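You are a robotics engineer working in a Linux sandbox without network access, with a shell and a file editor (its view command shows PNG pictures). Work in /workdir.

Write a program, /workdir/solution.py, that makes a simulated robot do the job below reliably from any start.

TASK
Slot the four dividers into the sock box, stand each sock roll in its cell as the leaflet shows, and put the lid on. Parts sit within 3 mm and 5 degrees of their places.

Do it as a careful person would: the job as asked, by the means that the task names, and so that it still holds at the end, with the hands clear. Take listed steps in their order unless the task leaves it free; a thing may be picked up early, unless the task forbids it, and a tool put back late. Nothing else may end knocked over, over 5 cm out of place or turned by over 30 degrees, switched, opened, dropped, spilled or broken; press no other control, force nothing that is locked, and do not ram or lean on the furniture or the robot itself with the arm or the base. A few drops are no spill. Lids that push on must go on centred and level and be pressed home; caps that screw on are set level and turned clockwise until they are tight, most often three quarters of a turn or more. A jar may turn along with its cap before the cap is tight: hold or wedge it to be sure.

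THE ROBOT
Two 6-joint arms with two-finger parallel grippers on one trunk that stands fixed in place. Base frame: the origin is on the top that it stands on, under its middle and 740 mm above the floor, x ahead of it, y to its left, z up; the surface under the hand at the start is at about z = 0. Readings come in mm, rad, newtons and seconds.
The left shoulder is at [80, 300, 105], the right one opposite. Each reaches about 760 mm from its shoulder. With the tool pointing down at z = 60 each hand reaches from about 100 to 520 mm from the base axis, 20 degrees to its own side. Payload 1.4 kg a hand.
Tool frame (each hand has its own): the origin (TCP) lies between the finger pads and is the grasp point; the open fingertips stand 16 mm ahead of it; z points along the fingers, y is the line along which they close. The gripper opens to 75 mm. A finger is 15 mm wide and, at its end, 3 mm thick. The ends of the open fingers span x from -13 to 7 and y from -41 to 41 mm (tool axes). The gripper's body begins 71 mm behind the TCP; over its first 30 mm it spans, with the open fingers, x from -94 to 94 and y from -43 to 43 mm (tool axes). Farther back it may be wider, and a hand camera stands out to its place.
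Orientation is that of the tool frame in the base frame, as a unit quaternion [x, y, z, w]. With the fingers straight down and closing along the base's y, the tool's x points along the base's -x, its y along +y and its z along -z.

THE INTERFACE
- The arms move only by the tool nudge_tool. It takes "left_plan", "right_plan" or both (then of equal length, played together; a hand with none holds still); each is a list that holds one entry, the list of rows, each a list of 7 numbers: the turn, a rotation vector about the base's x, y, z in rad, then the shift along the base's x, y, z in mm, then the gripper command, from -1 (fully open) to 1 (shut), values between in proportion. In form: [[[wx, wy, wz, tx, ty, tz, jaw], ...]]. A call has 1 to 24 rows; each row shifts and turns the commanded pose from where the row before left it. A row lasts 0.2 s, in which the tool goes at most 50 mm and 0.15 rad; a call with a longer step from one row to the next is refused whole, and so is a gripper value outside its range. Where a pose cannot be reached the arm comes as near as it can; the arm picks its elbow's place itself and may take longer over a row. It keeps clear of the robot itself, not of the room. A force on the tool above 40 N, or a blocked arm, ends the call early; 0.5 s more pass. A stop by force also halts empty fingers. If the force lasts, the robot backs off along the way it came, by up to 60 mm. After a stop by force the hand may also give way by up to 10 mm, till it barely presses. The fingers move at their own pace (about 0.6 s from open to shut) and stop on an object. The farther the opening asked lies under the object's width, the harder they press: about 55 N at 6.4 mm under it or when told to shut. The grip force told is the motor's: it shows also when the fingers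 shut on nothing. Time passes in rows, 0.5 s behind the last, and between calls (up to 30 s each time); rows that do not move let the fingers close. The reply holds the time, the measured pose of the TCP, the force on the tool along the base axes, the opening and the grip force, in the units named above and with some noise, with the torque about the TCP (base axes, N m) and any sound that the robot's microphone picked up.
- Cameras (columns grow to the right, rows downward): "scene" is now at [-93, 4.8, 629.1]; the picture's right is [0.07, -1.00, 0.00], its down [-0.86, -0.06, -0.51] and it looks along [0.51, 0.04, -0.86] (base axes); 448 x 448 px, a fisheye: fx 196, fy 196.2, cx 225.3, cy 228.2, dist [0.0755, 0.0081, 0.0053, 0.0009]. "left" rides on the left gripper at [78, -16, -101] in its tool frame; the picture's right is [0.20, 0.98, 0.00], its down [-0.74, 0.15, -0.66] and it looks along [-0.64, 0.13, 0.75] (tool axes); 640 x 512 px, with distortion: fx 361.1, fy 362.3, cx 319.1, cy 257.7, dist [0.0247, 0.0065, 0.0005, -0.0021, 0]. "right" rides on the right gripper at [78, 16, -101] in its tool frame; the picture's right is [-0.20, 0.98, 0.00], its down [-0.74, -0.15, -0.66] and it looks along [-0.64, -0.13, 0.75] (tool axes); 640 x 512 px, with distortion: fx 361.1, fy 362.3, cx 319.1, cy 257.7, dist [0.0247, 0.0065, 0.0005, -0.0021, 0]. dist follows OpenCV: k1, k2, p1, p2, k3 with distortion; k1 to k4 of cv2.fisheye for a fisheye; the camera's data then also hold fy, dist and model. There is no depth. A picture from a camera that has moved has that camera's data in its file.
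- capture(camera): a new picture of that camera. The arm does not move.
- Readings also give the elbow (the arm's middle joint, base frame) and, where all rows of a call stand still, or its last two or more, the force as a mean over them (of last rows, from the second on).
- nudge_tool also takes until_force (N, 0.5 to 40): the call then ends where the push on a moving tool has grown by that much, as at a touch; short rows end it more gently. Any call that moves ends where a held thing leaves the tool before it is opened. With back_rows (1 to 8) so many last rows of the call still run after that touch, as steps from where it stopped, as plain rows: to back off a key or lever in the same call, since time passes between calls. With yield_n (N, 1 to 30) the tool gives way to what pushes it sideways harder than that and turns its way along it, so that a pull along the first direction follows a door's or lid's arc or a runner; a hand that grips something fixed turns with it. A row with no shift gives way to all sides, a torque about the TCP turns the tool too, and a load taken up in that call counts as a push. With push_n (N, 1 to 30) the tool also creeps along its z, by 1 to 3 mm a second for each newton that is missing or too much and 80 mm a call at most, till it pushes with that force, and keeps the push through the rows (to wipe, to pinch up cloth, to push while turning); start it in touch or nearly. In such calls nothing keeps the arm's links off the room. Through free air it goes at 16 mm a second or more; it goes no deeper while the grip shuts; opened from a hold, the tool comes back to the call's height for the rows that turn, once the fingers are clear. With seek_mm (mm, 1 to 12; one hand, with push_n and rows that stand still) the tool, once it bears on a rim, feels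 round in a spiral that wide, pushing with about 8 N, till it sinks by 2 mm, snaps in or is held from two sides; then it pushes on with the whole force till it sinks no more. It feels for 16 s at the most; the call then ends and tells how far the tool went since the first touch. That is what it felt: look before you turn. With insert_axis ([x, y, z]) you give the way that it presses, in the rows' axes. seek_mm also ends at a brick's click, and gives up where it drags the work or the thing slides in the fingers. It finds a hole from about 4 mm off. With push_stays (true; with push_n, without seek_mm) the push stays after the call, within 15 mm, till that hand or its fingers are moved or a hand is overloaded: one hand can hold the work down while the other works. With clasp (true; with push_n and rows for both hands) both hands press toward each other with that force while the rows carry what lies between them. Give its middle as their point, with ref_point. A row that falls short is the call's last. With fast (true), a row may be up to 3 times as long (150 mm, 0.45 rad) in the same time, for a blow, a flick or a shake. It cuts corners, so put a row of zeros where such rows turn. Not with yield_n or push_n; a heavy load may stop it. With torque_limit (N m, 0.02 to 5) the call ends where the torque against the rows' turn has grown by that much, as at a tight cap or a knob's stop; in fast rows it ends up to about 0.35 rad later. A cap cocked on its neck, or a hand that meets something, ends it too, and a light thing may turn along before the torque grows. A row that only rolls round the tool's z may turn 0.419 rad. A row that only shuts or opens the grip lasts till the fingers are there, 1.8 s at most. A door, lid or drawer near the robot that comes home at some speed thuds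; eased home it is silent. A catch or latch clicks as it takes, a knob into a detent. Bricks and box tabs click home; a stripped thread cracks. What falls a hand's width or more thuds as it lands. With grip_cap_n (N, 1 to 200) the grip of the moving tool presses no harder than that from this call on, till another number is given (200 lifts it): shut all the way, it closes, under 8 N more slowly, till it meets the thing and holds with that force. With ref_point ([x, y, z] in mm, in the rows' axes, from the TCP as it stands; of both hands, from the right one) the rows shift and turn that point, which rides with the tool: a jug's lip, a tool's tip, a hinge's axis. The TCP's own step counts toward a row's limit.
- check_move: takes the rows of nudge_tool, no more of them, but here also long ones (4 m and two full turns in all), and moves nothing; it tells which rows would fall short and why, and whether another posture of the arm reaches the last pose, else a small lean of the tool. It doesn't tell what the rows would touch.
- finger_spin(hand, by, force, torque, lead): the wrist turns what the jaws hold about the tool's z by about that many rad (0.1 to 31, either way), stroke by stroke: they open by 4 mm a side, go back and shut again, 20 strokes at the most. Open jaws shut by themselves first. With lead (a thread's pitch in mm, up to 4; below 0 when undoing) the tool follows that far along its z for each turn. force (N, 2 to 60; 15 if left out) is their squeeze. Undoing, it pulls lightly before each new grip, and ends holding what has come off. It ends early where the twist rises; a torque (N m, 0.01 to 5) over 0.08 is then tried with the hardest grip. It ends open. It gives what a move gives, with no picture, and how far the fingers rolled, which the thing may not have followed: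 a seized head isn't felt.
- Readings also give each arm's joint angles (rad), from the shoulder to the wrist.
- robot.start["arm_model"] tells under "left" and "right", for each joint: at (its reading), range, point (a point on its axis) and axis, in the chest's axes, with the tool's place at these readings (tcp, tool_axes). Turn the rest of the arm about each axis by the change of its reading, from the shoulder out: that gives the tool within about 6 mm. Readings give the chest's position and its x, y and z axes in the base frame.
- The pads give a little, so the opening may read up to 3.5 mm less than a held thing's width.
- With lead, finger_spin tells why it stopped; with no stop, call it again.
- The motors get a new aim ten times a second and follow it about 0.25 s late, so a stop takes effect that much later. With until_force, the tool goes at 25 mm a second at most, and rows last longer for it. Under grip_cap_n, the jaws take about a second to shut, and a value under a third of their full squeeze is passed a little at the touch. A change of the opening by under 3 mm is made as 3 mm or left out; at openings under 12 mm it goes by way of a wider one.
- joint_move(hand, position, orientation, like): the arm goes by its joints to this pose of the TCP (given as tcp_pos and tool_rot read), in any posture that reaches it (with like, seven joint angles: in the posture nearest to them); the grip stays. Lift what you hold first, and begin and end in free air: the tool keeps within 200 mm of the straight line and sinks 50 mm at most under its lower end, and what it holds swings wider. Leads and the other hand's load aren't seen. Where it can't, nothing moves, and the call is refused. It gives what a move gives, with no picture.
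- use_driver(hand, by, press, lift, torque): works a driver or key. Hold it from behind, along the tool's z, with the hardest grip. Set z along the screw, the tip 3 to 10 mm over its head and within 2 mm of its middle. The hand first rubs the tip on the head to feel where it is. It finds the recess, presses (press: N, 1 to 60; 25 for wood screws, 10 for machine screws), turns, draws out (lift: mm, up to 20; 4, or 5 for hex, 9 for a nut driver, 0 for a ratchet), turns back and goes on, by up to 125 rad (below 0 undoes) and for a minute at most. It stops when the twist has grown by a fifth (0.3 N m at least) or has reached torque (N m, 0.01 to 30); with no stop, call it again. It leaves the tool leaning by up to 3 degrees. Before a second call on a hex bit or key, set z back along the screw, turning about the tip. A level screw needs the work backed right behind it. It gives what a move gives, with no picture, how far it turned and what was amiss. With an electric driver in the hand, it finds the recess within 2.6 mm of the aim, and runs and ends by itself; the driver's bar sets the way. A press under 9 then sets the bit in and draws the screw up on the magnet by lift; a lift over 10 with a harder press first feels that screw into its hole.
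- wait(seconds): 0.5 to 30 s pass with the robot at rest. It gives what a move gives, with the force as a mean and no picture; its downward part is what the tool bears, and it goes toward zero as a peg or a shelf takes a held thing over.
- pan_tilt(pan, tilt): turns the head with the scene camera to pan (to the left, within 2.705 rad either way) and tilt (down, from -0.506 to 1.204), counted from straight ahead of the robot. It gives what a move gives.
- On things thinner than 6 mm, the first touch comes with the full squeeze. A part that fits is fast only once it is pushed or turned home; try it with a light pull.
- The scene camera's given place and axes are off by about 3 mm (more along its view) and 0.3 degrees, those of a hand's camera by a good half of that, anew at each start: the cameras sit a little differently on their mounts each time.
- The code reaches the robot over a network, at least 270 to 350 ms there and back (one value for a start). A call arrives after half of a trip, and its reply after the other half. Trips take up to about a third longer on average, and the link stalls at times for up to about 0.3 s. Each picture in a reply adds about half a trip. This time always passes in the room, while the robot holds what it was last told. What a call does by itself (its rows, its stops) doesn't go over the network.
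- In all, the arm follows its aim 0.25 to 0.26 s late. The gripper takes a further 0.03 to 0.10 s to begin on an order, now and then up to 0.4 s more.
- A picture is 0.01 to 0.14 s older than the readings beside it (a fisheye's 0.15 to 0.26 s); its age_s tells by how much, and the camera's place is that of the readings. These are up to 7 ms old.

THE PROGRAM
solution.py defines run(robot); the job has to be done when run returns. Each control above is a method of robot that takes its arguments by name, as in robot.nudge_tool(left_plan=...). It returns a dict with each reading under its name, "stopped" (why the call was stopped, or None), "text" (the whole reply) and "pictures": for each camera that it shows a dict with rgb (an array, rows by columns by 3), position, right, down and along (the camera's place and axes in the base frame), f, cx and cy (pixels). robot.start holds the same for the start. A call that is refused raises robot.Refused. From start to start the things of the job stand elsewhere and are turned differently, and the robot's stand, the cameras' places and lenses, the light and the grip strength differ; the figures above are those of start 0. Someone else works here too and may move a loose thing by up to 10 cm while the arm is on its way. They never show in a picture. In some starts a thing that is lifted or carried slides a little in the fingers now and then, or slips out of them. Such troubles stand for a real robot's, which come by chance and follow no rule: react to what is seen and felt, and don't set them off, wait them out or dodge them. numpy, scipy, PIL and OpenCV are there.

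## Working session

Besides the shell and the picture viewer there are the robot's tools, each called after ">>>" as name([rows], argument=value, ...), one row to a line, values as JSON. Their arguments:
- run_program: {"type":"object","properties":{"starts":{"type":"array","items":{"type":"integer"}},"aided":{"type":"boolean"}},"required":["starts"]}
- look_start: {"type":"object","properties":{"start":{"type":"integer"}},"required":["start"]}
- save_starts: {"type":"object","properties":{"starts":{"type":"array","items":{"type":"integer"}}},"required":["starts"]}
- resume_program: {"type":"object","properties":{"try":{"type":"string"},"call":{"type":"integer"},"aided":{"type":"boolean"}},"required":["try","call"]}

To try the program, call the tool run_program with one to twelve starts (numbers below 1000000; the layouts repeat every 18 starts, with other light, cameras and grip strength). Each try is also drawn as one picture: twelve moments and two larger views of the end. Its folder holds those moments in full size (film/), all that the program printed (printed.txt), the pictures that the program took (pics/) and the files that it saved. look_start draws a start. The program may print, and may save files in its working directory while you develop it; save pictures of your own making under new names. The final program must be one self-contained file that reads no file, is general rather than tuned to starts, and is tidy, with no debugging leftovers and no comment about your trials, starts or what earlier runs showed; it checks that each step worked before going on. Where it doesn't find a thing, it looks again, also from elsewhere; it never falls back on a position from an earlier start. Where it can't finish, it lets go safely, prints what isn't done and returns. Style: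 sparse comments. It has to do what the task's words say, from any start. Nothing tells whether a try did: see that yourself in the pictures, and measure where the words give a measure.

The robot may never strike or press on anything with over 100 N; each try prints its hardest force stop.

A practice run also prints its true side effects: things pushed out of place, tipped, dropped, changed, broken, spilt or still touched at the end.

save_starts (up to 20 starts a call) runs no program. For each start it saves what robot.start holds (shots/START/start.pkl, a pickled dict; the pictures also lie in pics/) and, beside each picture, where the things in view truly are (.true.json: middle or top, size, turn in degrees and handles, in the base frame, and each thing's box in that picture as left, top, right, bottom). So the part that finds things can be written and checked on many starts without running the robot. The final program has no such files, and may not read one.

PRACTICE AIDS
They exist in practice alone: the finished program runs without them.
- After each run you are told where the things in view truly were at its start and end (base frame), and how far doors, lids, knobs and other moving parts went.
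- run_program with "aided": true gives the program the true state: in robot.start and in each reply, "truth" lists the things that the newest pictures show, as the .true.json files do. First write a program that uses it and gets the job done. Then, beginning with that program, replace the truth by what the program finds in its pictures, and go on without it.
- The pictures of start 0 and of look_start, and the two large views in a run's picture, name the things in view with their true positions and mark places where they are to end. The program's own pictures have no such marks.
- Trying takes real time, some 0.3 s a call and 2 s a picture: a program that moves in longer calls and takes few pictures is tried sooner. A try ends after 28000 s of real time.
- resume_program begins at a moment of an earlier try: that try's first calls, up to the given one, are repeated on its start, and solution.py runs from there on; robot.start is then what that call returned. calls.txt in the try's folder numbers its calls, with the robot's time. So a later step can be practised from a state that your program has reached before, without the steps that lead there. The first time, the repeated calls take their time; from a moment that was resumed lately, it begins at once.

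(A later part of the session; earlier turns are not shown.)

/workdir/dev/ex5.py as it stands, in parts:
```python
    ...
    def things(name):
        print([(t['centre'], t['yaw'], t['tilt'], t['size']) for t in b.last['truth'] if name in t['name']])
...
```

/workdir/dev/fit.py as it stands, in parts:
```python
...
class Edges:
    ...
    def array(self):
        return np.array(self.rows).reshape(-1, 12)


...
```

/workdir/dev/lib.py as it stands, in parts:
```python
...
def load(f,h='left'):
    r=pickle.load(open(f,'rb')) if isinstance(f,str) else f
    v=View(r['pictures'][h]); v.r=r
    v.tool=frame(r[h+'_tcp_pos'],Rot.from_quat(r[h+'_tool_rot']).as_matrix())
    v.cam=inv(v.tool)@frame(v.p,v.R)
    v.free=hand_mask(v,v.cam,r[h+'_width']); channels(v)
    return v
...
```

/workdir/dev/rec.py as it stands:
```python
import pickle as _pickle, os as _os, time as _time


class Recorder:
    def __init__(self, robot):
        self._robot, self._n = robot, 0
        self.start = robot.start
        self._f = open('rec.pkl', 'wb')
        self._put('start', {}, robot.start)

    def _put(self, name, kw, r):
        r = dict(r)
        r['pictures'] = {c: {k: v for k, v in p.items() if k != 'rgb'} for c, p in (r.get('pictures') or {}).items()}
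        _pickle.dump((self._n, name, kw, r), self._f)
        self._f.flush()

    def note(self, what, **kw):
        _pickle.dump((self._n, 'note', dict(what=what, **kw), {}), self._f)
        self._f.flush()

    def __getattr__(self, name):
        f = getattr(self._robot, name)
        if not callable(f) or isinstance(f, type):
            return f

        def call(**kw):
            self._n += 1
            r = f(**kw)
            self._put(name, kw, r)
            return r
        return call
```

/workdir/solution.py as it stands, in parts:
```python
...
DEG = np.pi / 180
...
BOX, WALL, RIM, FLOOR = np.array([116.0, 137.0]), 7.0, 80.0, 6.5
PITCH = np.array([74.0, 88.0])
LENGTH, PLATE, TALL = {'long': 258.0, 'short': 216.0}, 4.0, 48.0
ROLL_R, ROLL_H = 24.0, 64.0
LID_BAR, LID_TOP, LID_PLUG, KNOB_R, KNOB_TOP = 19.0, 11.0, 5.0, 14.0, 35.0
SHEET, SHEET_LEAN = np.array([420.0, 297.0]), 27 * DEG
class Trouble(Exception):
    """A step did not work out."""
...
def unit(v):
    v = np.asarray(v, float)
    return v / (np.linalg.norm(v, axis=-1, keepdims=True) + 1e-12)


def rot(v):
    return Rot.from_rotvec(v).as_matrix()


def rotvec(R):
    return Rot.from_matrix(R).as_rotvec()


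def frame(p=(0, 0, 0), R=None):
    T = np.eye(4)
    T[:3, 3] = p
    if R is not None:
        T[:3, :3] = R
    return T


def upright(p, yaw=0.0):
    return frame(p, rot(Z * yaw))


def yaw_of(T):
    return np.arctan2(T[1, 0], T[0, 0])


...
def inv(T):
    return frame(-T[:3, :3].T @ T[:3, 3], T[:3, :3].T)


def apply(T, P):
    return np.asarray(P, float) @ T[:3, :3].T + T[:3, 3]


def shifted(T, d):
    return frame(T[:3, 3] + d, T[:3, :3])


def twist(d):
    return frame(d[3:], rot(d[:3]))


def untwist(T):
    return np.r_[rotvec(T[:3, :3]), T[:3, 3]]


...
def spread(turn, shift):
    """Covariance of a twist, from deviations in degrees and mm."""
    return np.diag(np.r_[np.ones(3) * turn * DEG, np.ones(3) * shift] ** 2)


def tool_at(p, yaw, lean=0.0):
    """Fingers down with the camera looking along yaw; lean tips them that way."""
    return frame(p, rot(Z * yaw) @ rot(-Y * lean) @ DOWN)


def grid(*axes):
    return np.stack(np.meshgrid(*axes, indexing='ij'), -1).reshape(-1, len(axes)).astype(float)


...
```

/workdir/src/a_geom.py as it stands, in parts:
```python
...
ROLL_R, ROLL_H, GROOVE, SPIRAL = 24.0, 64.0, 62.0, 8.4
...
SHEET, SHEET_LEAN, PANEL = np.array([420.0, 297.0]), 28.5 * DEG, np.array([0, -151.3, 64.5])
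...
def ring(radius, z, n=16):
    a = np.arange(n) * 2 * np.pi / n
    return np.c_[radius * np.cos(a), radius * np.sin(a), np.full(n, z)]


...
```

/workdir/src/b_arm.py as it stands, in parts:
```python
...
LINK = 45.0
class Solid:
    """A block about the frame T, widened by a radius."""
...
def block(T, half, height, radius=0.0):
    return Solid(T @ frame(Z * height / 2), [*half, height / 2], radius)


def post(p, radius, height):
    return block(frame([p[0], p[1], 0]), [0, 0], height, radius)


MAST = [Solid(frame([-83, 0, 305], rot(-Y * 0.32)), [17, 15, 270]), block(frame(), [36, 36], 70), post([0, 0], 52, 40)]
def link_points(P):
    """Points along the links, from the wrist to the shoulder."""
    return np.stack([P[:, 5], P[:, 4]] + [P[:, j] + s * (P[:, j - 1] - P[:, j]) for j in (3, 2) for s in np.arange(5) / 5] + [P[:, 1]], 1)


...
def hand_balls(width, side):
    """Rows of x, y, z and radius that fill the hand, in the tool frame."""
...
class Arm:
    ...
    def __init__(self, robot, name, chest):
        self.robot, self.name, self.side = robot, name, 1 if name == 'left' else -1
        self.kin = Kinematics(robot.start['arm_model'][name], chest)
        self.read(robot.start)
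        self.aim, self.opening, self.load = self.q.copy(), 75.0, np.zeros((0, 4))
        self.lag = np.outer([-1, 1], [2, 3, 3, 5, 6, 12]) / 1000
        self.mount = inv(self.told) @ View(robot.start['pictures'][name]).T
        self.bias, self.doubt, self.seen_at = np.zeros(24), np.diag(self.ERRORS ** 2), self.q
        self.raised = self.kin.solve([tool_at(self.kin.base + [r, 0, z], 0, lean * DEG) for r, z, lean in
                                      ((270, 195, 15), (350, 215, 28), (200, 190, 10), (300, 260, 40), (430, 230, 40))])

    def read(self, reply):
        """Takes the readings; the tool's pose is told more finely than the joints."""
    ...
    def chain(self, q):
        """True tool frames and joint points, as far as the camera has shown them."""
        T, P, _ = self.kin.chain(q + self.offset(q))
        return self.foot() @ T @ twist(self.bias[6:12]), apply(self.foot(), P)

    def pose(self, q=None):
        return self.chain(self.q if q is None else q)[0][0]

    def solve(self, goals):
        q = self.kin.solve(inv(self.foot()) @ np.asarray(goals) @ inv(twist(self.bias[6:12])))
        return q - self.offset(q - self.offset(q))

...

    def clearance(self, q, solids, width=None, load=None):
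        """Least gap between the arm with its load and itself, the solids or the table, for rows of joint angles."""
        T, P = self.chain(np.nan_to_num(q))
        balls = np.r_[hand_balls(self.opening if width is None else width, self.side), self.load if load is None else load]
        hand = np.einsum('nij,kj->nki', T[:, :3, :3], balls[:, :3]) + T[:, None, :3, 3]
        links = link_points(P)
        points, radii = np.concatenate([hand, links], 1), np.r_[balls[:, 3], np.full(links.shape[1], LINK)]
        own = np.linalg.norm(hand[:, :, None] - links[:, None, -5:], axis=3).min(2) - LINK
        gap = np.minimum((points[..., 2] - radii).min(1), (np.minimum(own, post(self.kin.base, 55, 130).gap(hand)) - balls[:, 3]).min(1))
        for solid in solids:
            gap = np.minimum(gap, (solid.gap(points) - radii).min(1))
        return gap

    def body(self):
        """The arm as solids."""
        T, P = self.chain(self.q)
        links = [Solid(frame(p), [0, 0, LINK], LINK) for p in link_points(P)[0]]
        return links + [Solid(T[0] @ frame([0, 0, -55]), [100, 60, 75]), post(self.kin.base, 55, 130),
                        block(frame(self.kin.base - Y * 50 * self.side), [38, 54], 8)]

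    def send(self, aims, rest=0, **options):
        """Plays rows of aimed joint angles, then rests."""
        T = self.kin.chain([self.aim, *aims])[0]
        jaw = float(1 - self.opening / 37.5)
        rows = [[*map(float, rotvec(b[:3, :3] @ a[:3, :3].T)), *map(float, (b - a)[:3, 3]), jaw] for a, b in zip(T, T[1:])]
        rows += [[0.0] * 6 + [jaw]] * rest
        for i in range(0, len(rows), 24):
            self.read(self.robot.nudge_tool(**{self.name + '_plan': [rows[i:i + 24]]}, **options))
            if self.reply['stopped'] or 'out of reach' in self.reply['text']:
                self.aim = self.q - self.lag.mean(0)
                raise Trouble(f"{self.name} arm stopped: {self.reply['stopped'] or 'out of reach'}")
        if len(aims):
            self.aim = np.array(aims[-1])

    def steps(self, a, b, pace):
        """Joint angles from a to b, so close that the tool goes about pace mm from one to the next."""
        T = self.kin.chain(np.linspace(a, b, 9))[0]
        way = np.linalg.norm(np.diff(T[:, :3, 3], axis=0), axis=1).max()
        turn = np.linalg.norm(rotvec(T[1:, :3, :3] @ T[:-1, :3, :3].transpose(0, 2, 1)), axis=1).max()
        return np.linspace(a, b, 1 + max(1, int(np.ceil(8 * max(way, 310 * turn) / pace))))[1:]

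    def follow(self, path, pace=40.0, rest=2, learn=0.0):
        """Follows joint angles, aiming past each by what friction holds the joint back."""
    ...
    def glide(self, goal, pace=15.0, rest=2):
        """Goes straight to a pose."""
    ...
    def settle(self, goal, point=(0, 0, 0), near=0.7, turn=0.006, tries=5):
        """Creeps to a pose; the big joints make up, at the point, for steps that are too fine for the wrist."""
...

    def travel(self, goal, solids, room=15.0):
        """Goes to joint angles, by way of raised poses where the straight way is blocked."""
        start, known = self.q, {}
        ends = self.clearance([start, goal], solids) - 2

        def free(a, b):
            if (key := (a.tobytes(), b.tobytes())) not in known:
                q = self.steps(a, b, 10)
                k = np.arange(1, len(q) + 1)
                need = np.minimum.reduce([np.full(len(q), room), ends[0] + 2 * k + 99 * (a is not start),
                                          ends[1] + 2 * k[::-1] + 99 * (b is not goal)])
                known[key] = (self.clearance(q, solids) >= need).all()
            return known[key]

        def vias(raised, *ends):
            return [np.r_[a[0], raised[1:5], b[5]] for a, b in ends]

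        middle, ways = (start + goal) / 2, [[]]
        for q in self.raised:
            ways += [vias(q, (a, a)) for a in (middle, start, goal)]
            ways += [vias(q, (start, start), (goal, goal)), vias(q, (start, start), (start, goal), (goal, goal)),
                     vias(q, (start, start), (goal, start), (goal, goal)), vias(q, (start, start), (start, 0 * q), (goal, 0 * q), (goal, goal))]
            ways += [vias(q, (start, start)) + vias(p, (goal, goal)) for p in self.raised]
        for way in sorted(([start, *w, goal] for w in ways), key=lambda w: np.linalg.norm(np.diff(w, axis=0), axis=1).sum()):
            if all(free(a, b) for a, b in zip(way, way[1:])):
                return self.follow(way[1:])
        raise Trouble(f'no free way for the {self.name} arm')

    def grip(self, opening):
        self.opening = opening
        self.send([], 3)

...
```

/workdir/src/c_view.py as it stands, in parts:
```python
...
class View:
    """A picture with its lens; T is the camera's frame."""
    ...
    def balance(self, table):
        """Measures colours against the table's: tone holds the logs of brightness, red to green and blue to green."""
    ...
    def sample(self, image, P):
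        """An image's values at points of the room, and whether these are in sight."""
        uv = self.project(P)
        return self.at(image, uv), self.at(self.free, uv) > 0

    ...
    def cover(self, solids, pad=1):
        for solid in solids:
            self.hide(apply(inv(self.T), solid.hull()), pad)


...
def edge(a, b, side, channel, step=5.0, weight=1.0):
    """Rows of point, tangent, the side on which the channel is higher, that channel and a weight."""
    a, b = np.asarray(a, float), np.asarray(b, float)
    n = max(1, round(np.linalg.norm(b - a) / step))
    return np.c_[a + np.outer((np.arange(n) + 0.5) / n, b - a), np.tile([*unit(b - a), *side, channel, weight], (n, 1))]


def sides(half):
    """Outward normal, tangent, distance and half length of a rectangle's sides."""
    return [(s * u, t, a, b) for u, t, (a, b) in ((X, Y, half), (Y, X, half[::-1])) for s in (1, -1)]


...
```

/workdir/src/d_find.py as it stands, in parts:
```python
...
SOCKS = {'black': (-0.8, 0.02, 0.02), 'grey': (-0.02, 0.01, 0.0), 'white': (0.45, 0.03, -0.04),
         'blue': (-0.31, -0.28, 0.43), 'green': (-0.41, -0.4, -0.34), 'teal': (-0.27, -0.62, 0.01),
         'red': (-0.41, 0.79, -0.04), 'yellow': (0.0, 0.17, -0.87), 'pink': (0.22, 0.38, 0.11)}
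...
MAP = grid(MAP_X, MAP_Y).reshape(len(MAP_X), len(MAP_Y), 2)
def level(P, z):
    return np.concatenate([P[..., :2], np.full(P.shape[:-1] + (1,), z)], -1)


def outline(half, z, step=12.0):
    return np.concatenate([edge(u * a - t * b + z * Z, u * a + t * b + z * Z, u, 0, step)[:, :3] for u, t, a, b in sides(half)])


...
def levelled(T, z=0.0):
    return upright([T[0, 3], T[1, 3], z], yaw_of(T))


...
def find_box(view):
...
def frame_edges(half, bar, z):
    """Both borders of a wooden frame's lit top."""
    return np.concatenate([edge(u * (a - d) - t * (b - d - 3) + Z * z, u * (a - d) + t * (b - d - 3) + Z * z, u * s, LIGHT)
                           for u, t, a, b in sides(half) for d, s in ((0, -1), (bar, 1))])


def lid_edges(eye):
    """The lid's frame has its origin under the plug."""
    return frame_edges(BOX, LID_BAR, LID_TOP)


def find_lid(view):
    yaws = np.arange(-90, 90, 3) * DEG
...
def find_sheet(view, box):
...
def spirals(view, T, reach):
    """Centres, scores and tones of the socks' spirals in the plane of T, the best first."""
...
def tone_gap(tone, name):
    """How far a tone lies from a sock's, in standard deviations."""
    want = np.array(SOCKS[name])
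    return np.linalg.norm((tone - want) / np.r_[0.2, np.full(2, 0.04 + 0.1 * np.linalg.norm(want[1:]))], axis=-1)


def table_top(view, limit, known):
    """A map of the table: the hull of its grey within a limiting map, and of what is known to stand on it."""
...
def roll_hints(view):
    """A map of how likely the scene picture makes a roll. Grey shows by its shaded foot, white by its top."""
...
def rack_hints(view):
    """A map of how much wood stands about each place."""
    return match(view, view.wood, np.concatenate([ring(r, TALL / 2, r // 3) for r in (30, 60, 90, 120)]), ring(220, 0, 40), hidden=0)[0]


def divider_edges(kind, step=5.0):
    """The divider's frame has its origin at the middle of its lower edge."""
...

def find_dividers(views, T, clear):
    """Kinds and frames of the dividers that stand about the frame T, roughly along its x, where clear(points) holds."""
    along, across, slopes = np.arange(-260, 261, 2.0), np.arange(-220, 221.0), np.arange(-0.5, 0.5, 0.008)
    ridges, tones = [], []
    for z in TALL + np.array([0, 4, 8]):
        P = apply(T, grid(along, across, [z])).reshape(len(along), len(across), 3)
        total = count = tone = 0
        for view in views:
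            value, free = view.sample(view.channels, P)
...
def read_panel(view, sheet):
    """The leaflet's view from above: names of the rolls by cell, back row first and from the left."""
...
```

```bash
cd /workdir && python3 - <<'E'
s=open('src/b_arm.py').read()
a=s.index('    def clearance'); b=s.index('    def body')
s=s[:a]+'''    def gaps(self, q, solids, width=None):
        """For rows of joint angles: the least gap of arm and load to itself or the solids, and the height of hand and load."""
        T, P = self.chain(np.nan_to_num(q))
        balls = hand_balls(self.opening if width is None else width, self.side)
        if self.held:
            balls = np.r_[balls, np.c_[apply(self.hold, self.held.balls[:, :3]), self.held.balls[:, 3]]]
        hand = np.einsum('nij,kj->nki', T[:, :3, :3], balls[:, :3]) + T[:, None, :3, 3]
        links = link_points(P)
        points, radii = np.concatenate([hand, links], 1), np.r_[balls[:, 3], np.full(links.shape[1], LINK)]
        own = np.linalg.norm(hand[:, :, None] - links[:, None, -5:], axis=3).min(2) - LINK
        gap = np.minimum(links[..., 2].min(1) - LINK, (np.minimum(own, post(self.kin.base, 55, 130).gap(hand)) - balls[:, 3]).min(1))
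        for solid in solids:
            gap = np.minimum(gap, (solid.gap(points) - radii).min(1))
        return np.c_[gap, (hand[..., 2] - balls[:, 3]).min(1)]

'''+s[b:]
s=s.replace("self.aim, self.opening, self.load = self.q.copy(), 75.0, np.zeros((0, 4))","self.aim, self.opening, self.adrift = self.q.copy(), 75.0, False\n        self.held, self.hold = None, None  # the thing in the fingers, and its frame in the tool's")
s=s.replace("self.aim = self.q - self.lag.mean(0)\n","self.aim, self.adrift = self.q - self.lag.mean(0), True\n")
a=s.index('    def travel'); b=s.index('        def vias')
s=s[:a]+'''    def way_up(self, T, height, back=0.0):
        """Joint angles that rise from a pose; they tip the tool and draw it in no more than the reach asks for."""
        out, behind = unit((T[:3, 3] - self.kin.base) * [1, 1, 0]), unit(np.cross(Z, T[:3, 1]))
        for tip in np.arange(0, 31, 3) * DEG:
            q = self.solve([frame(T[:3, 3] + Z * height * s + (behind * back - out * tip * 150) * s ** 2,
                                  rot(np.cross(out, Z) * tip * s ** 2) @ T[:3, :3]) for s in np.linspace(0, 1, 7)])
            if self.kin.margin(q).min() > 0.02:
                return q
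        raise Trouble(f'{self.name} arm cannot reach')

    def travel(self, goal, solids, room=15.0):
        """Goes to joint angles above the rolls, by way of raised poses where the straight way is blocked."""
        if self.adrift:
            self.read(self.robot.joint_move(hand=self.name, position=self.reply[self.name + '_tcp_pos'],
                                            orientation=self.reply[self.name + '_tool_rot']))
            self.adrift = False
        start, known = self.q, {}
        ends = self.gaps([start, goal], solids) - 2

        def free(a, b):
            if (key := (a.tobytes(), b.tobytes())) not in known:
                q = self.steps(a, b, 10)
                k = np.arange(len(q))[:, None]
                need = np.minimum(ends[0] + 1.5 * k + 999 * (a is not start), ends[1] + 1.5 * k[::-1] + 999 * (b is not goal))
                known[key] = (self.gaps(q, solids) >= np.minimum(need, [room, room + ROLL_H])).all()
            return known[key]

'''+s[b:]
open('src/b_arm.py','w').write(s)

s=open('src/d_find.py').read()
s=s.replace('''    """The lid's frame has its origin under the plug."""
    return frame_edges(BOX, LID_BAR, LID_TOP)
''','''    """The lid's frame has its origin under the plug."""
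    P = ring(KNOB_R, KNOB_TOP, 32)
    knob = [edge(a, b, -unit(a * [1, 1, 0]), WARM) for a, b in zip(P, np.roll(P, 1, 0)) if (eye - a)[:2] @ a[:2] < 0]
    return np.concatenate([frame_edges(BOX, LID_BAR, LID_TOP), *knob])
''')
open('src/d_find.py','w').write(s)
E
cat > src/e_things.py <<'E'


# ---------------------------------------------------------------- the things

PAD = frame([2, 0, -5])  # the tool's frame from the middle of its pads


class Divider:
    width, opening, leans = PLATE, 15.0, range(0, 31, 5)

    def __init__(self, kind, T):
        self.name, self.T, self.placed = kind, T, False
        self.half, self.edges = LENGTH[kind] / 2, divider_edges(kind, 3)
        self.balls = np.c_[grid(np.linspace(3 - self.half, self.half - 3, 15), [0], [3, TALL - 3]), np.full(30, 3)]

    def solids(self):
        return [block(self.T, [self.half, PLATE / 2], TALL)]

    def grasps(self, lean):
        """Costs and frames of the tool. The camera has to see the end behind the fingers."""
        return [((60 - end) / 5, upright([0, 0, 0], yaw) @ tool_at([end - self.half, 0, TALL - 14], 0, lean) @ PAD)
                for yaw in (0, np.pi) for end in (60, 48, 42, 36)]


class Roll:
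    width, opening, leans = 2 * ROLL_R, 66.0, range(0, 41, 5)
    balls = np.r_[np.c_[ring(ROLL_R - 4, 4, 8), np.full(8, 4)], [[0, 0, ROLL_H / 2, ROLL_R]]]

    def __init__(self, T):
        self.name, self.T, self.placed, self.tones = None, T, False, []

    def solids(self):
        return [block(self.T, [0, 0], ROLL_H, ROLL_R)]

    def grasps(self, lean):
        return [(0, tool_at([0, 0, ROLL_H - 15], yaw, lean) @ PAD) for yaw in np.arange(0, 360, 15) * DEG]


class Lid:
    width, opening, leans = 2 * KNOB_R, 54.0, range(0, 46, 5)
    balls = np.c_[outline(BOX - 5, 5, 25), np.full(len(outline(BOX - 5, 5, 25)), 6)]
    edges = staticmethod(lid_edges)

    def __init__(self, T):
        self.name, self.T, self.placed = 'lid', T, False

    def solids(self):
        return [block(self.T, BOX, LID_TOP), block(self.T, [0, 0], KNOB_TOP, KNOB_R)]

    def grasps(self, lean):
        return [(0, tool_at([0, 0, KNOB_TOP - 6], yaw, lean) @ PAD) for yaw in np.arange(0, 360, 10) * DEG]


def border(T, bar, height):
    """The four sides of a frame as big as the box."""
    return [block(T @ frame(u * (a - bar / 2)), np.abs(u * bar / 2 + t * b)[:2], height) for u, t, a, b in sides(BOX)]


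def turned(T, n):
    return [T @ upright([0, 0, 0], 2 * np.pi * k / n) for k in range(n)]
E
cat > src/f_job.py <<'E'


# ---------------------------------------------------------------- the job

SLOTS = [('long', upright([s * PITCH[0] / 2, 0, FLOOR], np.pi / 2)) for s in (1, -1)]
SLOTS += [('short', upright([0, s * PITCH[1] / 2, FLOOR])) for s in (-1, 1)]
CELLS = level(grid([1, 0, -1], [1, 0, -1]) * PITCH, FLOOR)
GROUND = level(MAP, 0)


class Job:
    def __init__(self, robot):
        self.robot = robot
        self.arms = [Arm(robot, name, np.array([0, 0, 105.0])) for name in ('left', 'right')]
        self.box = self.sheet = self.plan = self.busy = None
        self.things, self.samples = [], {}

    # ---- the room

    def loose(self, kind):
        return [thing for thing in self.things if isinstance(thing, kind) and not thing.placed]

    def other(self, arm):
        return self.arms[arm is self.arms[0]]

    def solids(self, arm, but=None):
        solids = MAST + self.other(arm).body()[:4]
        if self.sheet is not None:
            top = apply(inv(self.box) @ self.sheet, Z * SHEET[1])[0]
            solids += border(self.box, WALL, RIM) + [Solid(self.sheet @ frame([20, 0, SHEET[1] / 2]), [20, *SHEET / 2]),
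                                                     Solid(self.box @ frame(X * (top + 545)), [500, 3000, 3000])]
        return solids + [solid for thing in self.things if thing not in (but, arm.held) for solid in thing.solids()]

    def park(self, arm):
        if np.abs(arm.q[0] + 125 * DEG) > 0.1:
            for raised in arm.raised[[2, 4]] if self.sheet is None else arm.raised[[4]]:
                arm.travel(np.r_[-125 * DEG, raised[1:]], self.solids(arm))

    def travel(self, arm, q):
        self.park(self.other(arm))
        arm.travel(q, self.solids(arm))

    def survey(self):
        """Looks over the table with the arms out of the way."""
        for pan, tilt in ((0.3, 1.0), (0.6, 0.9), (0.0, 1.1)):
            for arm in self.arms:
                self.park(arm)
            self.robot.pan_tilt(pan=pan, tilt=tilt)
            view = View(self.robot.capture(camera='scene')['pictures']['scene'])
            colour = np.median(view.sample(view.rgb, grid(np.arange(60, 260, 8), np.arange(-200, 150, 8), [0]))[0], 0)
            view.balance(colour)
            view.cover(MAST + self.arms[0].body() + self.arms[1].body())
            if self.box is None:
                self.box = find_box(view)
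            if self.sheet is None and self.box is not None:
                self.sheet = find_sheet(view, self.box)
            if not any(isinstance(thing, Lid) for thing in self.things) and (T := find_lid(view)) is not None:
                self.things.append(Lid(T))
            lids = [thing.solids()[0] for thing in self.things if isinstance(thing, Lid)]
            if self.sheet is not None and lids:
                break
        else:
            raise Trouble('box, lid or leaflet not found')
        wood = [block(self.box, BOX, RIM), *lids]
        limit = apply(inv(self.box), GROUND)[..., 0] < (inv(self.box) @ self.sheet)[0, 3] + 100
        self.top = table_top(view, limit, np.min([solid.gap(GROUND) for solid in wood], 0) < 40)
        view.cover(wood + [Solid(self.sheet @ frame(Z * SHEET[1] / 2), [0, *SHEET / 2])])
        far = np.linalg.norm(MAP - self.box[:2, 3], axis=2) / 2000
        self.rack = GROUND[self.top][(rack_hints(view) - far)[self.top].argmax()]
        self.hints = roll_hints(view) - far
        self.unseen = self.top & (apply(inv(self.sheet), GROUND)[..., 0] < -20) & (wood[0].gap(GROUND + Z * 5) > 20)
        for arm in self.arms:
            self.samples.setdefault(arm.name, [colour])

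    # ---- the hands' cameras

    def look(self, arm, need_box=False):
        """Takes a picture, and from it what it shows of the held thing, the box and the rolls."""
        samples, held = self.samples[arm.name], arm.held
        view = arm.look(self.robot.capture(camera=arm.name)['pictures'][arm.name], np.median(samples, 0))
        view.cover(MAST + self.other(arm).body() + arm.body()[-2:])
        if held:
            held.T = arm.pose() @ arm.hold
            view.bare = view.free.copy()
            view.cover(border(held.T, LID_BAR, LID_TOP) + held.solids()[1:] if isinstance(held, Lid) else held.solids(), 10)
        P = GROUND[::3, ::3][self.top[::3, ::3]]
        P = P[(block(self.box, BOX, RIM).gap(P + Z) > 60) & (np.linalg.norm(P - view.T[:3, 3], axis=1) < 450)]
        colour, free = view.sample(view.rgb, P)
        grey = free & (np.abs(view.sample(view.tone, P)[0]) < [0.8, 0.2, 0.2]).all(1)
        if grey.sum() > 20 and not isinstance(held, Lid):
            samples += list(colour[grey][::8])
            view.balance(np.median(samples, 0))
        view.box = arm.fix(view, box_edges, self.box)
        if need_box and not view.box.good:
            raise Trouble('the box is not where it was')
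        if not held and len(self.things) and sum(thing.placed for thing in self.things) < 13:
            self.note_rolls(view)
        return view

    def note_rolls(self, view):
        free = view.free.copy()
        view.cover([block(self.box @ frame(Z * ROLL_H), BOX, RIM - ROLL_H), Solid(self.sheet @ frame(Z * 185), [0, SHEET[0] / 2, 115])])
        eye = view.T[:3, 3]
        for p, score, tone in spirals(view, frame(level(eye + unit(view.T[:3, 2] * [1, 1, 0]) * 120, GROOVE)), 280):
            if min(tone_gap(tone, name) for name in SOCKS) < 4:
                near = [roll for roll in self.loose(Roll) if np.linalg.norm((roll.T[:3, 3] - p)[:2]) < 40]
                roll = near[0] if near else Roll(None)
                roll.T, roll.seen_in, roll.tones = frame(level(p, 0)), view, roll.tones + [tone]
                self.things = [thing for thing in self.things if thing not in near] + [roll]

        def plain(P, reach):
            return view.sample(view.free, level(P[..., None, :] + ring(26, 0, 8), GROOVE))[1].all(-1) & (np.linalg.norm(level(P, GROOVE) - eye, axis=-1) < reach)

        self.things = [thing for thing in self.things if thing not in self.loose(Roll) or thing.seen_in is view or not plain(thing.T[:3, 3], 260)]
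        if self.unseen.any():
            self.unseen[self.unseen] = ~plain(GROUND[self.unseen][None], 330)[0]
        view.free = free

    def view(self, arm, P, yaw=None, dist=280, angle=26, **needs):
        """Looks at a point from about that far, along about that yaw."""
        if yaw is None:
            yaw = np.arctan2(*(P - arm.kin.base)[1::-1])
        options = grid(np.arange(-60, 61, 10), np.arange(0, 46, 5), [0.8, 0.9, 1, 1.1, 1.25])
        sight = dist * np.array([-np.sin(angle * DEG), 0.1 * arm.side, np.cos(angle * DEG)])
        poses = [tool_at([0, 0, 0], yaw + turn * DEG, lean * DEG) for turn, lean, _ in options]
        q = arm.solve([shifted(T, P - apply(T, arm.mount[:3, 3] + k * sight)) for T, k in zip(poses, options[:, 2])])
        cost = np.abs(options - [0, 10, 1]) @ [1, 0.5, 100]
        order = [k for k in np.argsort(cost) if arm.kin.margin(q[k]) > 0.06]
        for batch in np.array_split(order, 4) if len(order) > 4 else []:
            free = (arm.gaps(q[batch], self.solids(arm)) > [18, ROLL_H + 18]).all(1)
            if free.any():
                self.travel(arm, q[batch[free.argmax()]])
                return self.look(arm, **needs)
        raise Trouble(f'no view for the {arm.name} arm')

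    def calibrate(self, arm):
        """Learns where the arm truly is, from several views of the box."""
        P = apply(self.box, [0, 0, RIM])
        P -= unit((P - arm.kin.base) * [1, 1, 0]) * np.clip(np.linalg.norm(P - arm.kin.base) - 480, 0, 100)
        for turn in (-5, 50, -60):
            self.view(arm, P, np.arctan2(*(P - arm.kin.base)[1::-1]) + turn * DEG, need_box=True)
        arm.calibrated = True

    def read_leaflet(self):
        for turn, dist in ((0, 300), (15, 340), (-15, 270)):
            self.plan = read_panel(self.view(self.arms[0], apply(self.sheet, PANEL), yaw_of(self.sheet) + turn * DEG, dist, 20), self.sheet)
            if self.plan:
                return
        raise Trouble('cannot read the leaflet')

    # ---- taking things

    def rate(self, arm, poses, lift, solids, width):
        """What each pose of the tool costs, if it is also to rise straight from there."""
        q = arm.solve(poses)
        margin = np.minimum(arm.kin.margin(q), arm.kin.margin(arm.solve([shifted(T, Z * lift) for T in poses])))
        cost, good = np.full(len(q), np.inf), margin > 0.04
        if good.any():
            gap = (arm.gaps(q[good], solids, width) - [0, 5]).min(1)
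            cost[good] = np.where(gap > 0.5, 60 * np.exp(-gap / 4) + 40 * np.exp(-margin[good] / 0.12) + 3 * np.abs(q[good, 4:]).sum(1), np.inf)
        return cost

    def choose(self, arm, thing, ends, lift):
        """The cost, the tool's frame in the thing's and the thing's end frame that suit the arm best."""
        best, solids = (np.inf, None, None), self.solids(arm, thing)
        for lean in thing.leans:
            if lean / 2 < best[0]:
                costs, grasps = zip(*thing.grasps(lean * DEG))
                costs = lean / 2 + np.array(costs) + self.rate(arm, [thing.T @ G for G in grasps], 15, solids, thing.opening)
                pairs = [(k, E) for k in np.argsort(costs)[:max(2, 40 // len(ends))] if costs[k] < best[0] for E in ends]
                if pairs:
                    total = costs[[k for k, _ in pairs]] + self.rate(arm, [E @ grasps[k] for k, E in pairs], lift, solids, thing.width + 9)
                    k, E = pairs[total.argmin()]
                    best = min(best, (total.min(), grasps[k], E), key=lambda b: b[0])
        return best

    def locate(self, arm, thing):
        view = self.look(arm)
        if isinstance(thing, Roll):
            found = thing.seen_in is view
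        else:
            fit = view.fit = Fit(view, thing.edges, thing.T, spread([0.4, 0.4, 2], [8, 8 if isinstance(thing, Lid) else 4, 3]), 40)
            if found := fit.hits > 40 and fit.share > 0.55:
                thing.T = levelled(fit.T, fit.T[2, 3])
        if not found:
            if thing in self.things:
                self.things.remove(thing)
            raise Trouble(f'the {thing.name} is not where it was')

    def take(self, arm, thing, ends, lift):
        """Grasps a thing so that it can be set down at one of the end frames, and returns that frame."""
        for _ in range(3):
            _, G, end = self.choose(arm, thing, ends, lift)
            if G is None:
                raise Trouble(f'no grasp on the {thing.name}')
            before, arm.opening = thing.T, 75.0
            self.travel(arm, arm.way_up(before @ G, 60, 25)[-1])
            self.locate(arm, thing)
            if np.linalg.norm((thing.T - before)[:3, 3]) < 12:
                break
        arm.grip(thing.opening)
        T = thing.T @ G
        arm.follow(arm.way_up(T, 60, 25)[:3:-1], 20)
        arm.follow(arm.way_up(T, 32)[-1:], 12)
        arm.settle(arm.pose(arm.way_up(T, 32)[-1]), near=1.2, turn=0.012, tries=3)
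        arm.follow(arm.way_up(T, 32)[-2::-2], 12)
        arm.settle(T, near=0.8, turn=0.008)
        arm.grip(0.0)
        if abs(arm.width + 1 - thing.width) > 2 + thing.width / 12:
            raise Trouble(f'missed the {thing.name}')
        hold = inv(arm.pose()) @ thing.T
        if isinstance(thing, Divider):
            error = untwist(hold @ G) * [0, 1, 0, 1, 0, 1]
            hold = twist(error) @ inv(G)
        else:
            hold[1, 3] = 0
        arm.held, arm.hold = thing, hold
        return end

    def lift(self, arm, height):
        arm.follow(arm.way_up(arm.pose(), height)[1:], 20)

    def release(self, arm, opening):
        thing, thing.T = arm.held, arm.pose() @ arm.hold
        arm.grip(opening)
        arm.held = None

    def in_hand(self, arm, view, C):
        """Measures how the held thing sits in the fingers."""
        view.free = view.bare
        fit = view.fit = Fit(view, arm.held.edges, arm.pose() @ arm.hold, C, 25)
        if fit.share > 0.5:
            arm.hold = inv(arm.pose()) @ fit.T
        return fit

    # ---- dividers

    def find_dividers(self, arm):
        T = upright(self.rack, yaw_of(self.box) + np.pi / 2)
        if T[:3, 0] @ (self.rack - arm.kin.base) < 0:
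            T = turned(T, 2)[1]
        arm.opening = 75.0
        views = [self.view(arm, apply(T, [x, y, TALL]), yaw_of(T), 280, 25) for x, y in ((-80, 70), (-30, 0), (-50, -60))]
        wood = [block(self.box, BOX, RIM)] + [lid.solids()[0] for lid in self.loose(Lid)]
        found = find_dividers(views, T, lambda P: wood[0].gap(P) > 8)
        self.things = [thing for thing in self.things if thing not in self.loose(Divider)] + [Divider(*f) for f in found]

    def slot(self, kind, place):
        arm, ends = self.arms[0], turned(self.box @ place, 2)
        if not any(thing.name == kind for thing in self.loose(Divider)):
            self.find_dividers(arm)
        options = [thing for thing in self.loose(Divider) if thing.name == kind]
        if not options:
            raise Trouble(f'no {kind} divider found')
        thing = min(options, key=lambda thing: self.choose(arm, thing, ends, 90)[0])
        end = self.take(arm, thing, ends, 90)
        if (end @ inv(arm.hold))[:3, 0] @ end[:3, 0] > 0:
            ahead = -X
        else:
            ahead = X
        first = self.in_hand(arm, self.look(arm), spread([0.3, 0.5, 0.25], [2, 1.2, 1.5]))
        arm.glide(shifted(arm.pose(), Z * 15), 10, 0)
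        self.lift(arm, 100 - thing.T[2, 3] - 15)

        def tool(height, back=0.0, yaw=0.0):
            return end @ upright(Z * (height - FLOOR) - ahead * back, yaw) @ inv(arm.hold)

        self.travel(arm, arm.way_up(tool(70, 90), 30)[-1])
        self.in_hand(arm, self.look(arm), first.C + spread([0, 2, 0], [3, 0, 3]))
        yaw = max((-15 * DEG, 15 * DEG), key=lambda yaw: arm.kin.margin(arm.solve([tool(92, 0, yaw)]))[0])
        self.travel(arm, arm.solve([tool(96, 0, yaw)])[0])
        self.look(arm, need_box=True)
        arm.settle(tool(88, 0, yaw), arm.hold[:3, 3], 1.0, 0.01)
        arm.glide(tool(66, 0, yaw), 10)
        arm.settle(tool(66, 0, yaw), arm.hold[:3, 3], 0.7, 0.01)
        arm.glide(tool(66), 10)
        level_ = 59 if kind == 'long' else 36
        arm.glide(tool(level_), 8)
        self.look(arm, need_box=True)
        arm.settle(tool(level_), arm.hold[:3, 3], 0.5, 0.005)
        self.look(arm, need_box=True)
        arm.glide(tool(FLOOR - 1), 5)
        self.look(arm)
        self.release(arm, thing.opening)
        self.lift(arm, 70)
        thing.T, thing.placed = end, True
        arm.opening = 75.0
        self.view(arm, apply(end, Z * TALL - ahead * 20), yaw_of(end) + np.pi * (ahead[0] < 0), 240, 28, need_box=True)
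E
cat > dev/dbg.py <<'E'


import sys as _sys, copy as _copy, traceback as _tb
np.set_printoptions(precision=1, suppress=True, linewidth=220)
_os.makedirs('dbg', exist_ok=True)
_LOG = open('log.txt', 'w')
def log(*a):
    print(*a, file=_LOG); _LOG.flush()
def _where():
    f, out = _sys._getframe(2), []
    while f is not None:
        if f.f_code.co_name in ('slot', 'stand', 'cover', 'take', 'calibrate', 'read_leaflet', 'find_dividers', 'find_rolls', 'carry', 'drag', 'check', 'mend'): out.append('%s:%d' % (f.f_code.co_name, f.f_lineno))
        f = f.f_back
    return '/'.join(out[::-1])
def _dump(job, name, light=False, **extra):
    def plain(o, drop=()): return {k: v for k, v in o.__dict__.items() if k not in ('robot', 'edges', 'seen_in', 'kin', 'held', 'arms', 'things', 'busy') + drop}
    S = dict(job=plain(job, ('top', 'hints', 'unseen') if light else ()), things=[(type(t).__name__, plain(t)) for t in job.things],
             arms=[(plain(a, ('reply',) if light else ()), a.kin.__dict__, job.things.index(a.held) if a.held in job.things else None) for a in job.arms], **extra)
    _pickle.dump(S, open(name, 'wb'))
def _restore(name, robot):
    S = _pickle.load(open(name, 'rb'))
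    def make(c, d):
        o = c.__new__(c); o.__dict__.update(d); return o
    job = make(Job, S['job']); job.robot = robot; job.busy = None
    job.things = [make(globals()[c], d) for c, d in S['things']]
    for t in job.things:
        t.seen_in = None
        if isinstance(t, Divider): t.edges = Divider(t.name, t.T).edges
    job.arms = []
    for d, k, h in S['arms']:
        a = make(Arm, d); a.kin = make(Kinematics, k); a.robot = robot; a.held = None if h is None else job.things[h]; job.arms.append(a)
    return job, S
_views = []
def _draw():
    while _views:
        n, tag, v = _views.pop(0)
        im = (255 * (np.clip(v.rgb[..., ::-1], 0, 255) / 255) ** 0.8).astype(np.uint8).copy()
        for f, c in ((getattr(v, 'box', None), (0, 255, 0)), (getattr(v, 'fit', None), (255, 255, 0))):
            if f is not None and hasattr(f, 'uv'):
                for u, hh, vv in zip(f.uv, f.hit, f.free):
                    if vv: cv2.circle(im, tuple(int(x) for x in u.round()), 1, c if hh else (0, 0, 255), -1)
        f = getattr(v, 'fit', None)
        if f is not None: log('     fit %d: hits %d share %.2f strain %.1f d' % (n, f.hits, f.share, f.strain), getattr(f, 'd', np.zeros(6)) / ([DEG] * 3 + [1] * 3), 'sd', np.sqrt(np.diag(f.C)) / ([DEG] * 3 + [1] * 3))
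        cv2.putText(im, '%d %s' % (n, tag), (5, 500), 0, 0.6, (255, 255, 255), 2)
        cv2.imwrite('dbg/%03d.jpg' % n, im)
_look = Job.look
def _dbg_look(self, arm, *a, **k):
    _draw()
    n, tag = self.robot._n + 1, _where()
    _dump(self, 'dbg/%03d.pkl' % n, True, tag=tag, hand=arm.name)
    before = arm.pose()
    _fix = arm.fix
    got = []
    def fix(view, *a): got.append(view); return _fix(view, *a)
    arm.fix = fix
    try: return _look(self, arm, *a, **k)
    finally:
        del arm.fix
        if got:
            v = got[0]; f = getattr(v, 'box', None); _views.append((n, tag, v))
            if f is not None: log('%3d %-5s %-34s box %s hits %3d share %.2f strain %4.1f' % (n, arm.name, tag, 'ok' if f.good else '--', f.hits, f.share, f.strain), 'moved', (arm.pose() - before)[:3, 3], rotvec(arm.pose()[:3, :3] @ before[:3, :3].T) / DEG, 'tcp', arm.pose()[:3, 3], 'w %.1f' % arm.width, 'F', arm.force, 'rolls', len(self.loose(Roll)))
Job.look = _dbg_look
_settle = Arm.settle
def _dbg_settle(self, goal, *a, **k):
    n = self.robot._n; e0 = untwist(inv(self.pose()) @ goal)
    _settle(self, goal, *a, **k)
    e = untwist(inv(self.pose()) @ goal)
    log('     settle %s calls %d from' % (_where(), self.robot._n - n), e0 / ([DEG] * 3 + [1] * 3), 'to', e / ([DEG] * 3 + [1] * 3), 'F', self.force)
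Arm.settle = _dbg_settle
_glide = Arm.glide
def _dbg_glide(self, goal, *a, **k):
    _glide(self, goal, *a, **k)
    log('     glide %d %s left' % (self.robot._n, _where()), untwist(inv(self.pose()) @ goal) / ([DEG] * 3 + [1] * 3), 'F', self.force)
Arm.glide = _dbg_glide
_choose = Job.choose
def _dbg_choose(self, arm, thing, *a, **k):
    t0 = _time.process_time(); r = _choose(self, arm, thing, *a, **k)
    if r[1] is None: log('     choose', arm.name, thing.name, thing.T[:3, 3], 'none')
    else:
        def yl(T): return '(yaw %.0f lean %.0f)' % (np.arctan2(-T[0, 1], T[1, 1]) / DEG, np.arccos(np.clip(-T[2, 2], -1, 1)) / DEG)
        log('     choose', arm.name, thing.name, thing.T[:3, 3], 'cost %.0f' % r[0], r[1][:3, 3], yl(thing.T @ r[1]), yl(r[2] @ r[1]), 't %.1f' % (_time.process_time() - t0))
    return r
Job.choose = _dbg_choose
def checkpoint(job, step):
    _draw(); _dump(job, 'cp_%03d.pkl' % job.robot._n, step=step); log('CHECKPOINT call', job.robot._n, 'step', step, 'cpu %.0f' % _time.process_time())
E
cat > dev/r1.py <<'E'

def run(robot):
    robot = Recorder(robot)
    job = Job(robot)
    try:
        job.survey(); job.calibrate(job.arms[0]); job.read_leaflet(); log(job.plan)
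        for k, (kind, place) in enumerate(SLOTS):
            checkpoint(job, k)
            job.slot(kind, place)
        checkpoint(job, 4)
    except Exception:
        log(_tb.format_exc()); print(_tb.format_exc()[-400:])
    _draw()
E
cat > mk.sh <<'E'
#!/bin/bash
cd /workdir; cat src/[a-y]_*.py dev/rec.py dev/dbg.py "$@" > solution.py; python3 -m py_compile solution.py
E
chmod +x mk.sh; ./mk.sh dev/r1.py; grep -n "clearance\|\.load" src/*.py; sed -n '/def travel/,/def grip/p' src/b_arm.py
```

```text
    def travel(self, goal, solids, room=15.0):
        """Goes to joint angles above the rolls, by way of raised poses where the straight way is blocked."""
        if self.adrift:
            self.read(self.robot.joint_move(hand=self.name, position=self.reply[self.name + '_tcp_pos'],
                                            orientation=self.reply[self.name + '_tool_rot']))
            self.adrift = False
        start, known = self.q, {}
        ends = self.gaps([start, goal], solids) - 2

        def free(a, b):
            if (key := (a.tobytes(), b.tobytes())) not in known:
                q = self.steps(a, b, 10)
                k = np.arange(len(q))[:, None]
                need = np.minimum(ends[0] + 1.5 * k + 999 * (a is not start), ends[1] + 1.5 * k[::-1] + 999 * (b is not goal))
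                known[key] = (self.gaps(q, solids) >= np.minimum(need, [room, room + ROLL_H])).all()
            return known[key]

        def vias(raised, *ends):
            return [np.r_[a[0], raised[1:5], b[5]] for a, b in ends]

        middle, ways = (start + goal) / 2, [[]]
        for q in self.raised:
            ways += [vias(q, (a, a)) for a in (middle, start, goal)]
            ways += [vias(q, (start, start), (goal, goal)), vias(q, (start, start), (start, goal), (goal, goal)),
                     vias(q, (start, start), (goal, start), (goal, goal)), vias(q, (start, start), (start, 0 * q), (goal, 0 * q), (goal, goal))]
            ways += [vias(q, (start, start)) + vias(p, (goal, goal)) for p in self.raised]
        for way in sorted(([start, *w, goal] for w in ways), key=lambda w: np.linalg.norm(np.diff(w, axis=0), axis=1).sum()):
            if all(free(a, b) for a, b in zip(way, way[1:])):
                return self.follow(way[1:])
        raise Trouble(f'no free way for the {self.name} arm')

    def grip(self, opening):
```

>>> run_program(starts=[18,19], aided=true)

```text
start 18: the program ran to its end; ended at 27 s after 9 calls; force stops 0; side effects: none; picture: runs/015_start18/film.png
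truly, at the start (base frame, mm): long divider middle [343.0, 561.0, 24.0], turned -97.0 degrees; short divider middle [194.0, 590.0, 32.0], turned -90.0 degrees; long divider middle [308.0, 587.0, 32.0], turned -90.0 degrees; short divider middle [228.0, 590.0, 32.0], turned -90.0 degrees; black sock roll middle [381.0, -106.0, 32.0], turned 164.0 degrees; grey sock roll middle [108.0, -95.0, 32.0], turned -12.0 degrees; white sock roll middle [511.0, 271.0, 32.0], turned 48.0 degrees; blue sock roll middle [340.0, 82.0, 32.0], turned 107.0 degrees; green sock roll middle [481.0, 101.0, 32.0], turned -173.0 degrees; teal sock roll middle [128.0, 141.0, 32.0], turned 153.0 degrees; red sock roll middle [331.0, -13.0, 32.0], turned 38.0 degrees; yellow sock roll middle [529.0, -90.0, 32.0], turned 135.0 degrees; pink sock roll middle [442.0, -182.0, 32.0], turned -91.0 degrees; sock box lid middle [552.0, 682.0, 18.0], turned -12.0 degrees; sock box middle [325.0, 280.0, 40.0], turned -90.0 degrees; leaflet middle [670.0, 206.0, 133.0], turned -92.0 degrees
truly, at the end (base frame, mm): long divider middle [343.0, 561.0, 24.0], turned -97.0 degrees; short divider middle [194.0, 590.0, 32.0], turned -90.0 degrees; long divider middle [308.0, 587.0, 32.0], turned -90.0 degrees; short divider middle [228.0, 590.0, 32.0], turned -90.0 degrees; black sock roll middle [381.0, -106.0, 32.0], turned 164.0 degrees; grey sock roll middle [108.0, -95.0, 32.0], turned -12.0 degrees; white sock roll middle [511.0, 271.0, 32.0], turned 48.0 degrees; blue sock roll middle [340.0, 82.0, 32.0], turned 107.0 degrees; green sock roll middle [481.0, 101.0, 32.0], turned -173.0 degrees; teal sock roll middle [128.0, 141.0, 32.0], turned 153.0 degrees; red sock roll middle [331.0, -13.0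, 32.0], turned 38.0 degrees; yellow sock roll middle [529.0, -90.0, 32.0], turned 135.0 degrees; pink sock roll middle [442.0, -182.0, 32.0], turned -91.0 degrees; sock box lid middle [552.0, 682.0, 18.0], turned -12.0 degrees; sock box middle [325.0, 280.0, 40.0], turned -90.0 degrees
ution.py", line 480, in at
    return cv2.remap(image, flat, None, cv2.INTER_LINEAR).reshape(uv.shape[:-1] + image.shape[2:])
           ~~~~~~~~~^^^^^^^^^^^^^^^^^^^^^^^^^^^^^^^^^^^^^
cv2.error: OpenCV(4.12.0) /io/opencv/modules/imgproc/src/imgwarp.cpp:1713: error: (-215:Assertion failed) dst.cols < SHRT_MAX && dst.rows < SHRT_MAX && src.cols < SHRT_MAX && src.rows < SHRT_MAX in function 'remap'

start 19: the program ran to its end; ended at 28 s after 9 calls; force stops 0; side effects: none; picture: runs/015_start19/film.png
truly, at the start (base frame, mm): long divider middle [324.0, 433.0, 24.0], turned -89.0 degrees; short divider middle [194.0, 390.0, 32.0], turned -90.0 degrees; long divider middle [296.0, 390.0, 32.0], turned -90.0 degrees; short divider middle [228.0, 390.0, 32.0], turned -90.0 degrees; black sock roll middle [116.0, -93.0, 32.0], turned 47.0 degrees; grey sock roll middle [119.0, 73.0, 32.0], turned 40.0 degrees; white sock roll middle [563.0, -268.0, 32.0], turned 83.0 degrees; green sock roll middle [276.0, -404.0, 32.0], turned 30.0 degrees; teal sock roll middle [507.0, 100.0, 32.0], turned 170.0 degrees; red sock roll middle [455.0, -216.0, 32.0], turned -162.0 degrees; yellow sock roll middle [357.0, -210.0, 32.0], turned 72.0 degrees; pink sock roll middle [349.0, -117.0, 32.0], turned -59.0 degrees; sock box lid middle [481.0, 429.0, 18.0], turned -91.0 degrees; sock box middle [325.0, 80.0, 40.0], turned -90.0 degrees; leaflet middle [678.0, 22.0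, 133.0], turned -90.0 degrees
truly, at the end (base frame, mm): long divider middle [324.0, 433.0, 24.0], turned -89.0 degrees; short divider middle [194.0, 390.0, 32.0], turned -90.0 degrees; long divider middle [296.0, 390.0, 32.0], turned -90.0 degrees; short divider middle [228.0, 390.0, 32.0], turned -90.0 degrees; black sock roll middle [116.0, -93.0, 32.0], turned 47.0 degrees; grey sock roll middle [119.0, 73.0, 32.0], turned 40.0 degrees; white sock roll middle [563.0, -268.0, 32.0], turned 83.0 degrees; blue sock roll middle [194.0, -439.0, 32.0], turned -82.0 degrees; green sock roll middle [276.0, -404.0, 32.0], turned 30.0 degrees; teal sock roll middle [507.0, 100.0, 32.0], turned 170.0 degrees; red sock roll middle [455.0, -216.0, 32.0], turned -162.0 degrees; yellow sock roll middle [357.0, -210.0, 32.0], turned 72.0 degrees; pink sock roll middle [349.0, -117.0, 32.0], turned -59.0 degrees; sock box lid middle [481.0, 429.0, 18.0], turned -91.0 degrees; sock box middle [325.0, 80.0, 40.0], turned -90.0 degrees; leaflet middle [678.0, 22.0, 133.0], turned -90.0 degrees
ution.py", line 480, in at
    return cv2.remap(image, flat, None, cv2.INTER_LINEAR).reshape(uv.shape[:-1] + image.shape[2:])
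           ~~~~~~~~~^^^^^^^^^^^^^^^^^^^^^^^^^^^^^^^^^^^^^
cv2.error: OpenCV(4.12.0) /io/opencv/modules/imgproc/src/imgwarp.cpp:1713: error: (-215:Assertion failed) dst.cols < SHRT_MAX && dst.rows < SHRT_MAX && src.cols < SHRT_MAX && src.rows < SHRT_MAX in function 'remap'
```

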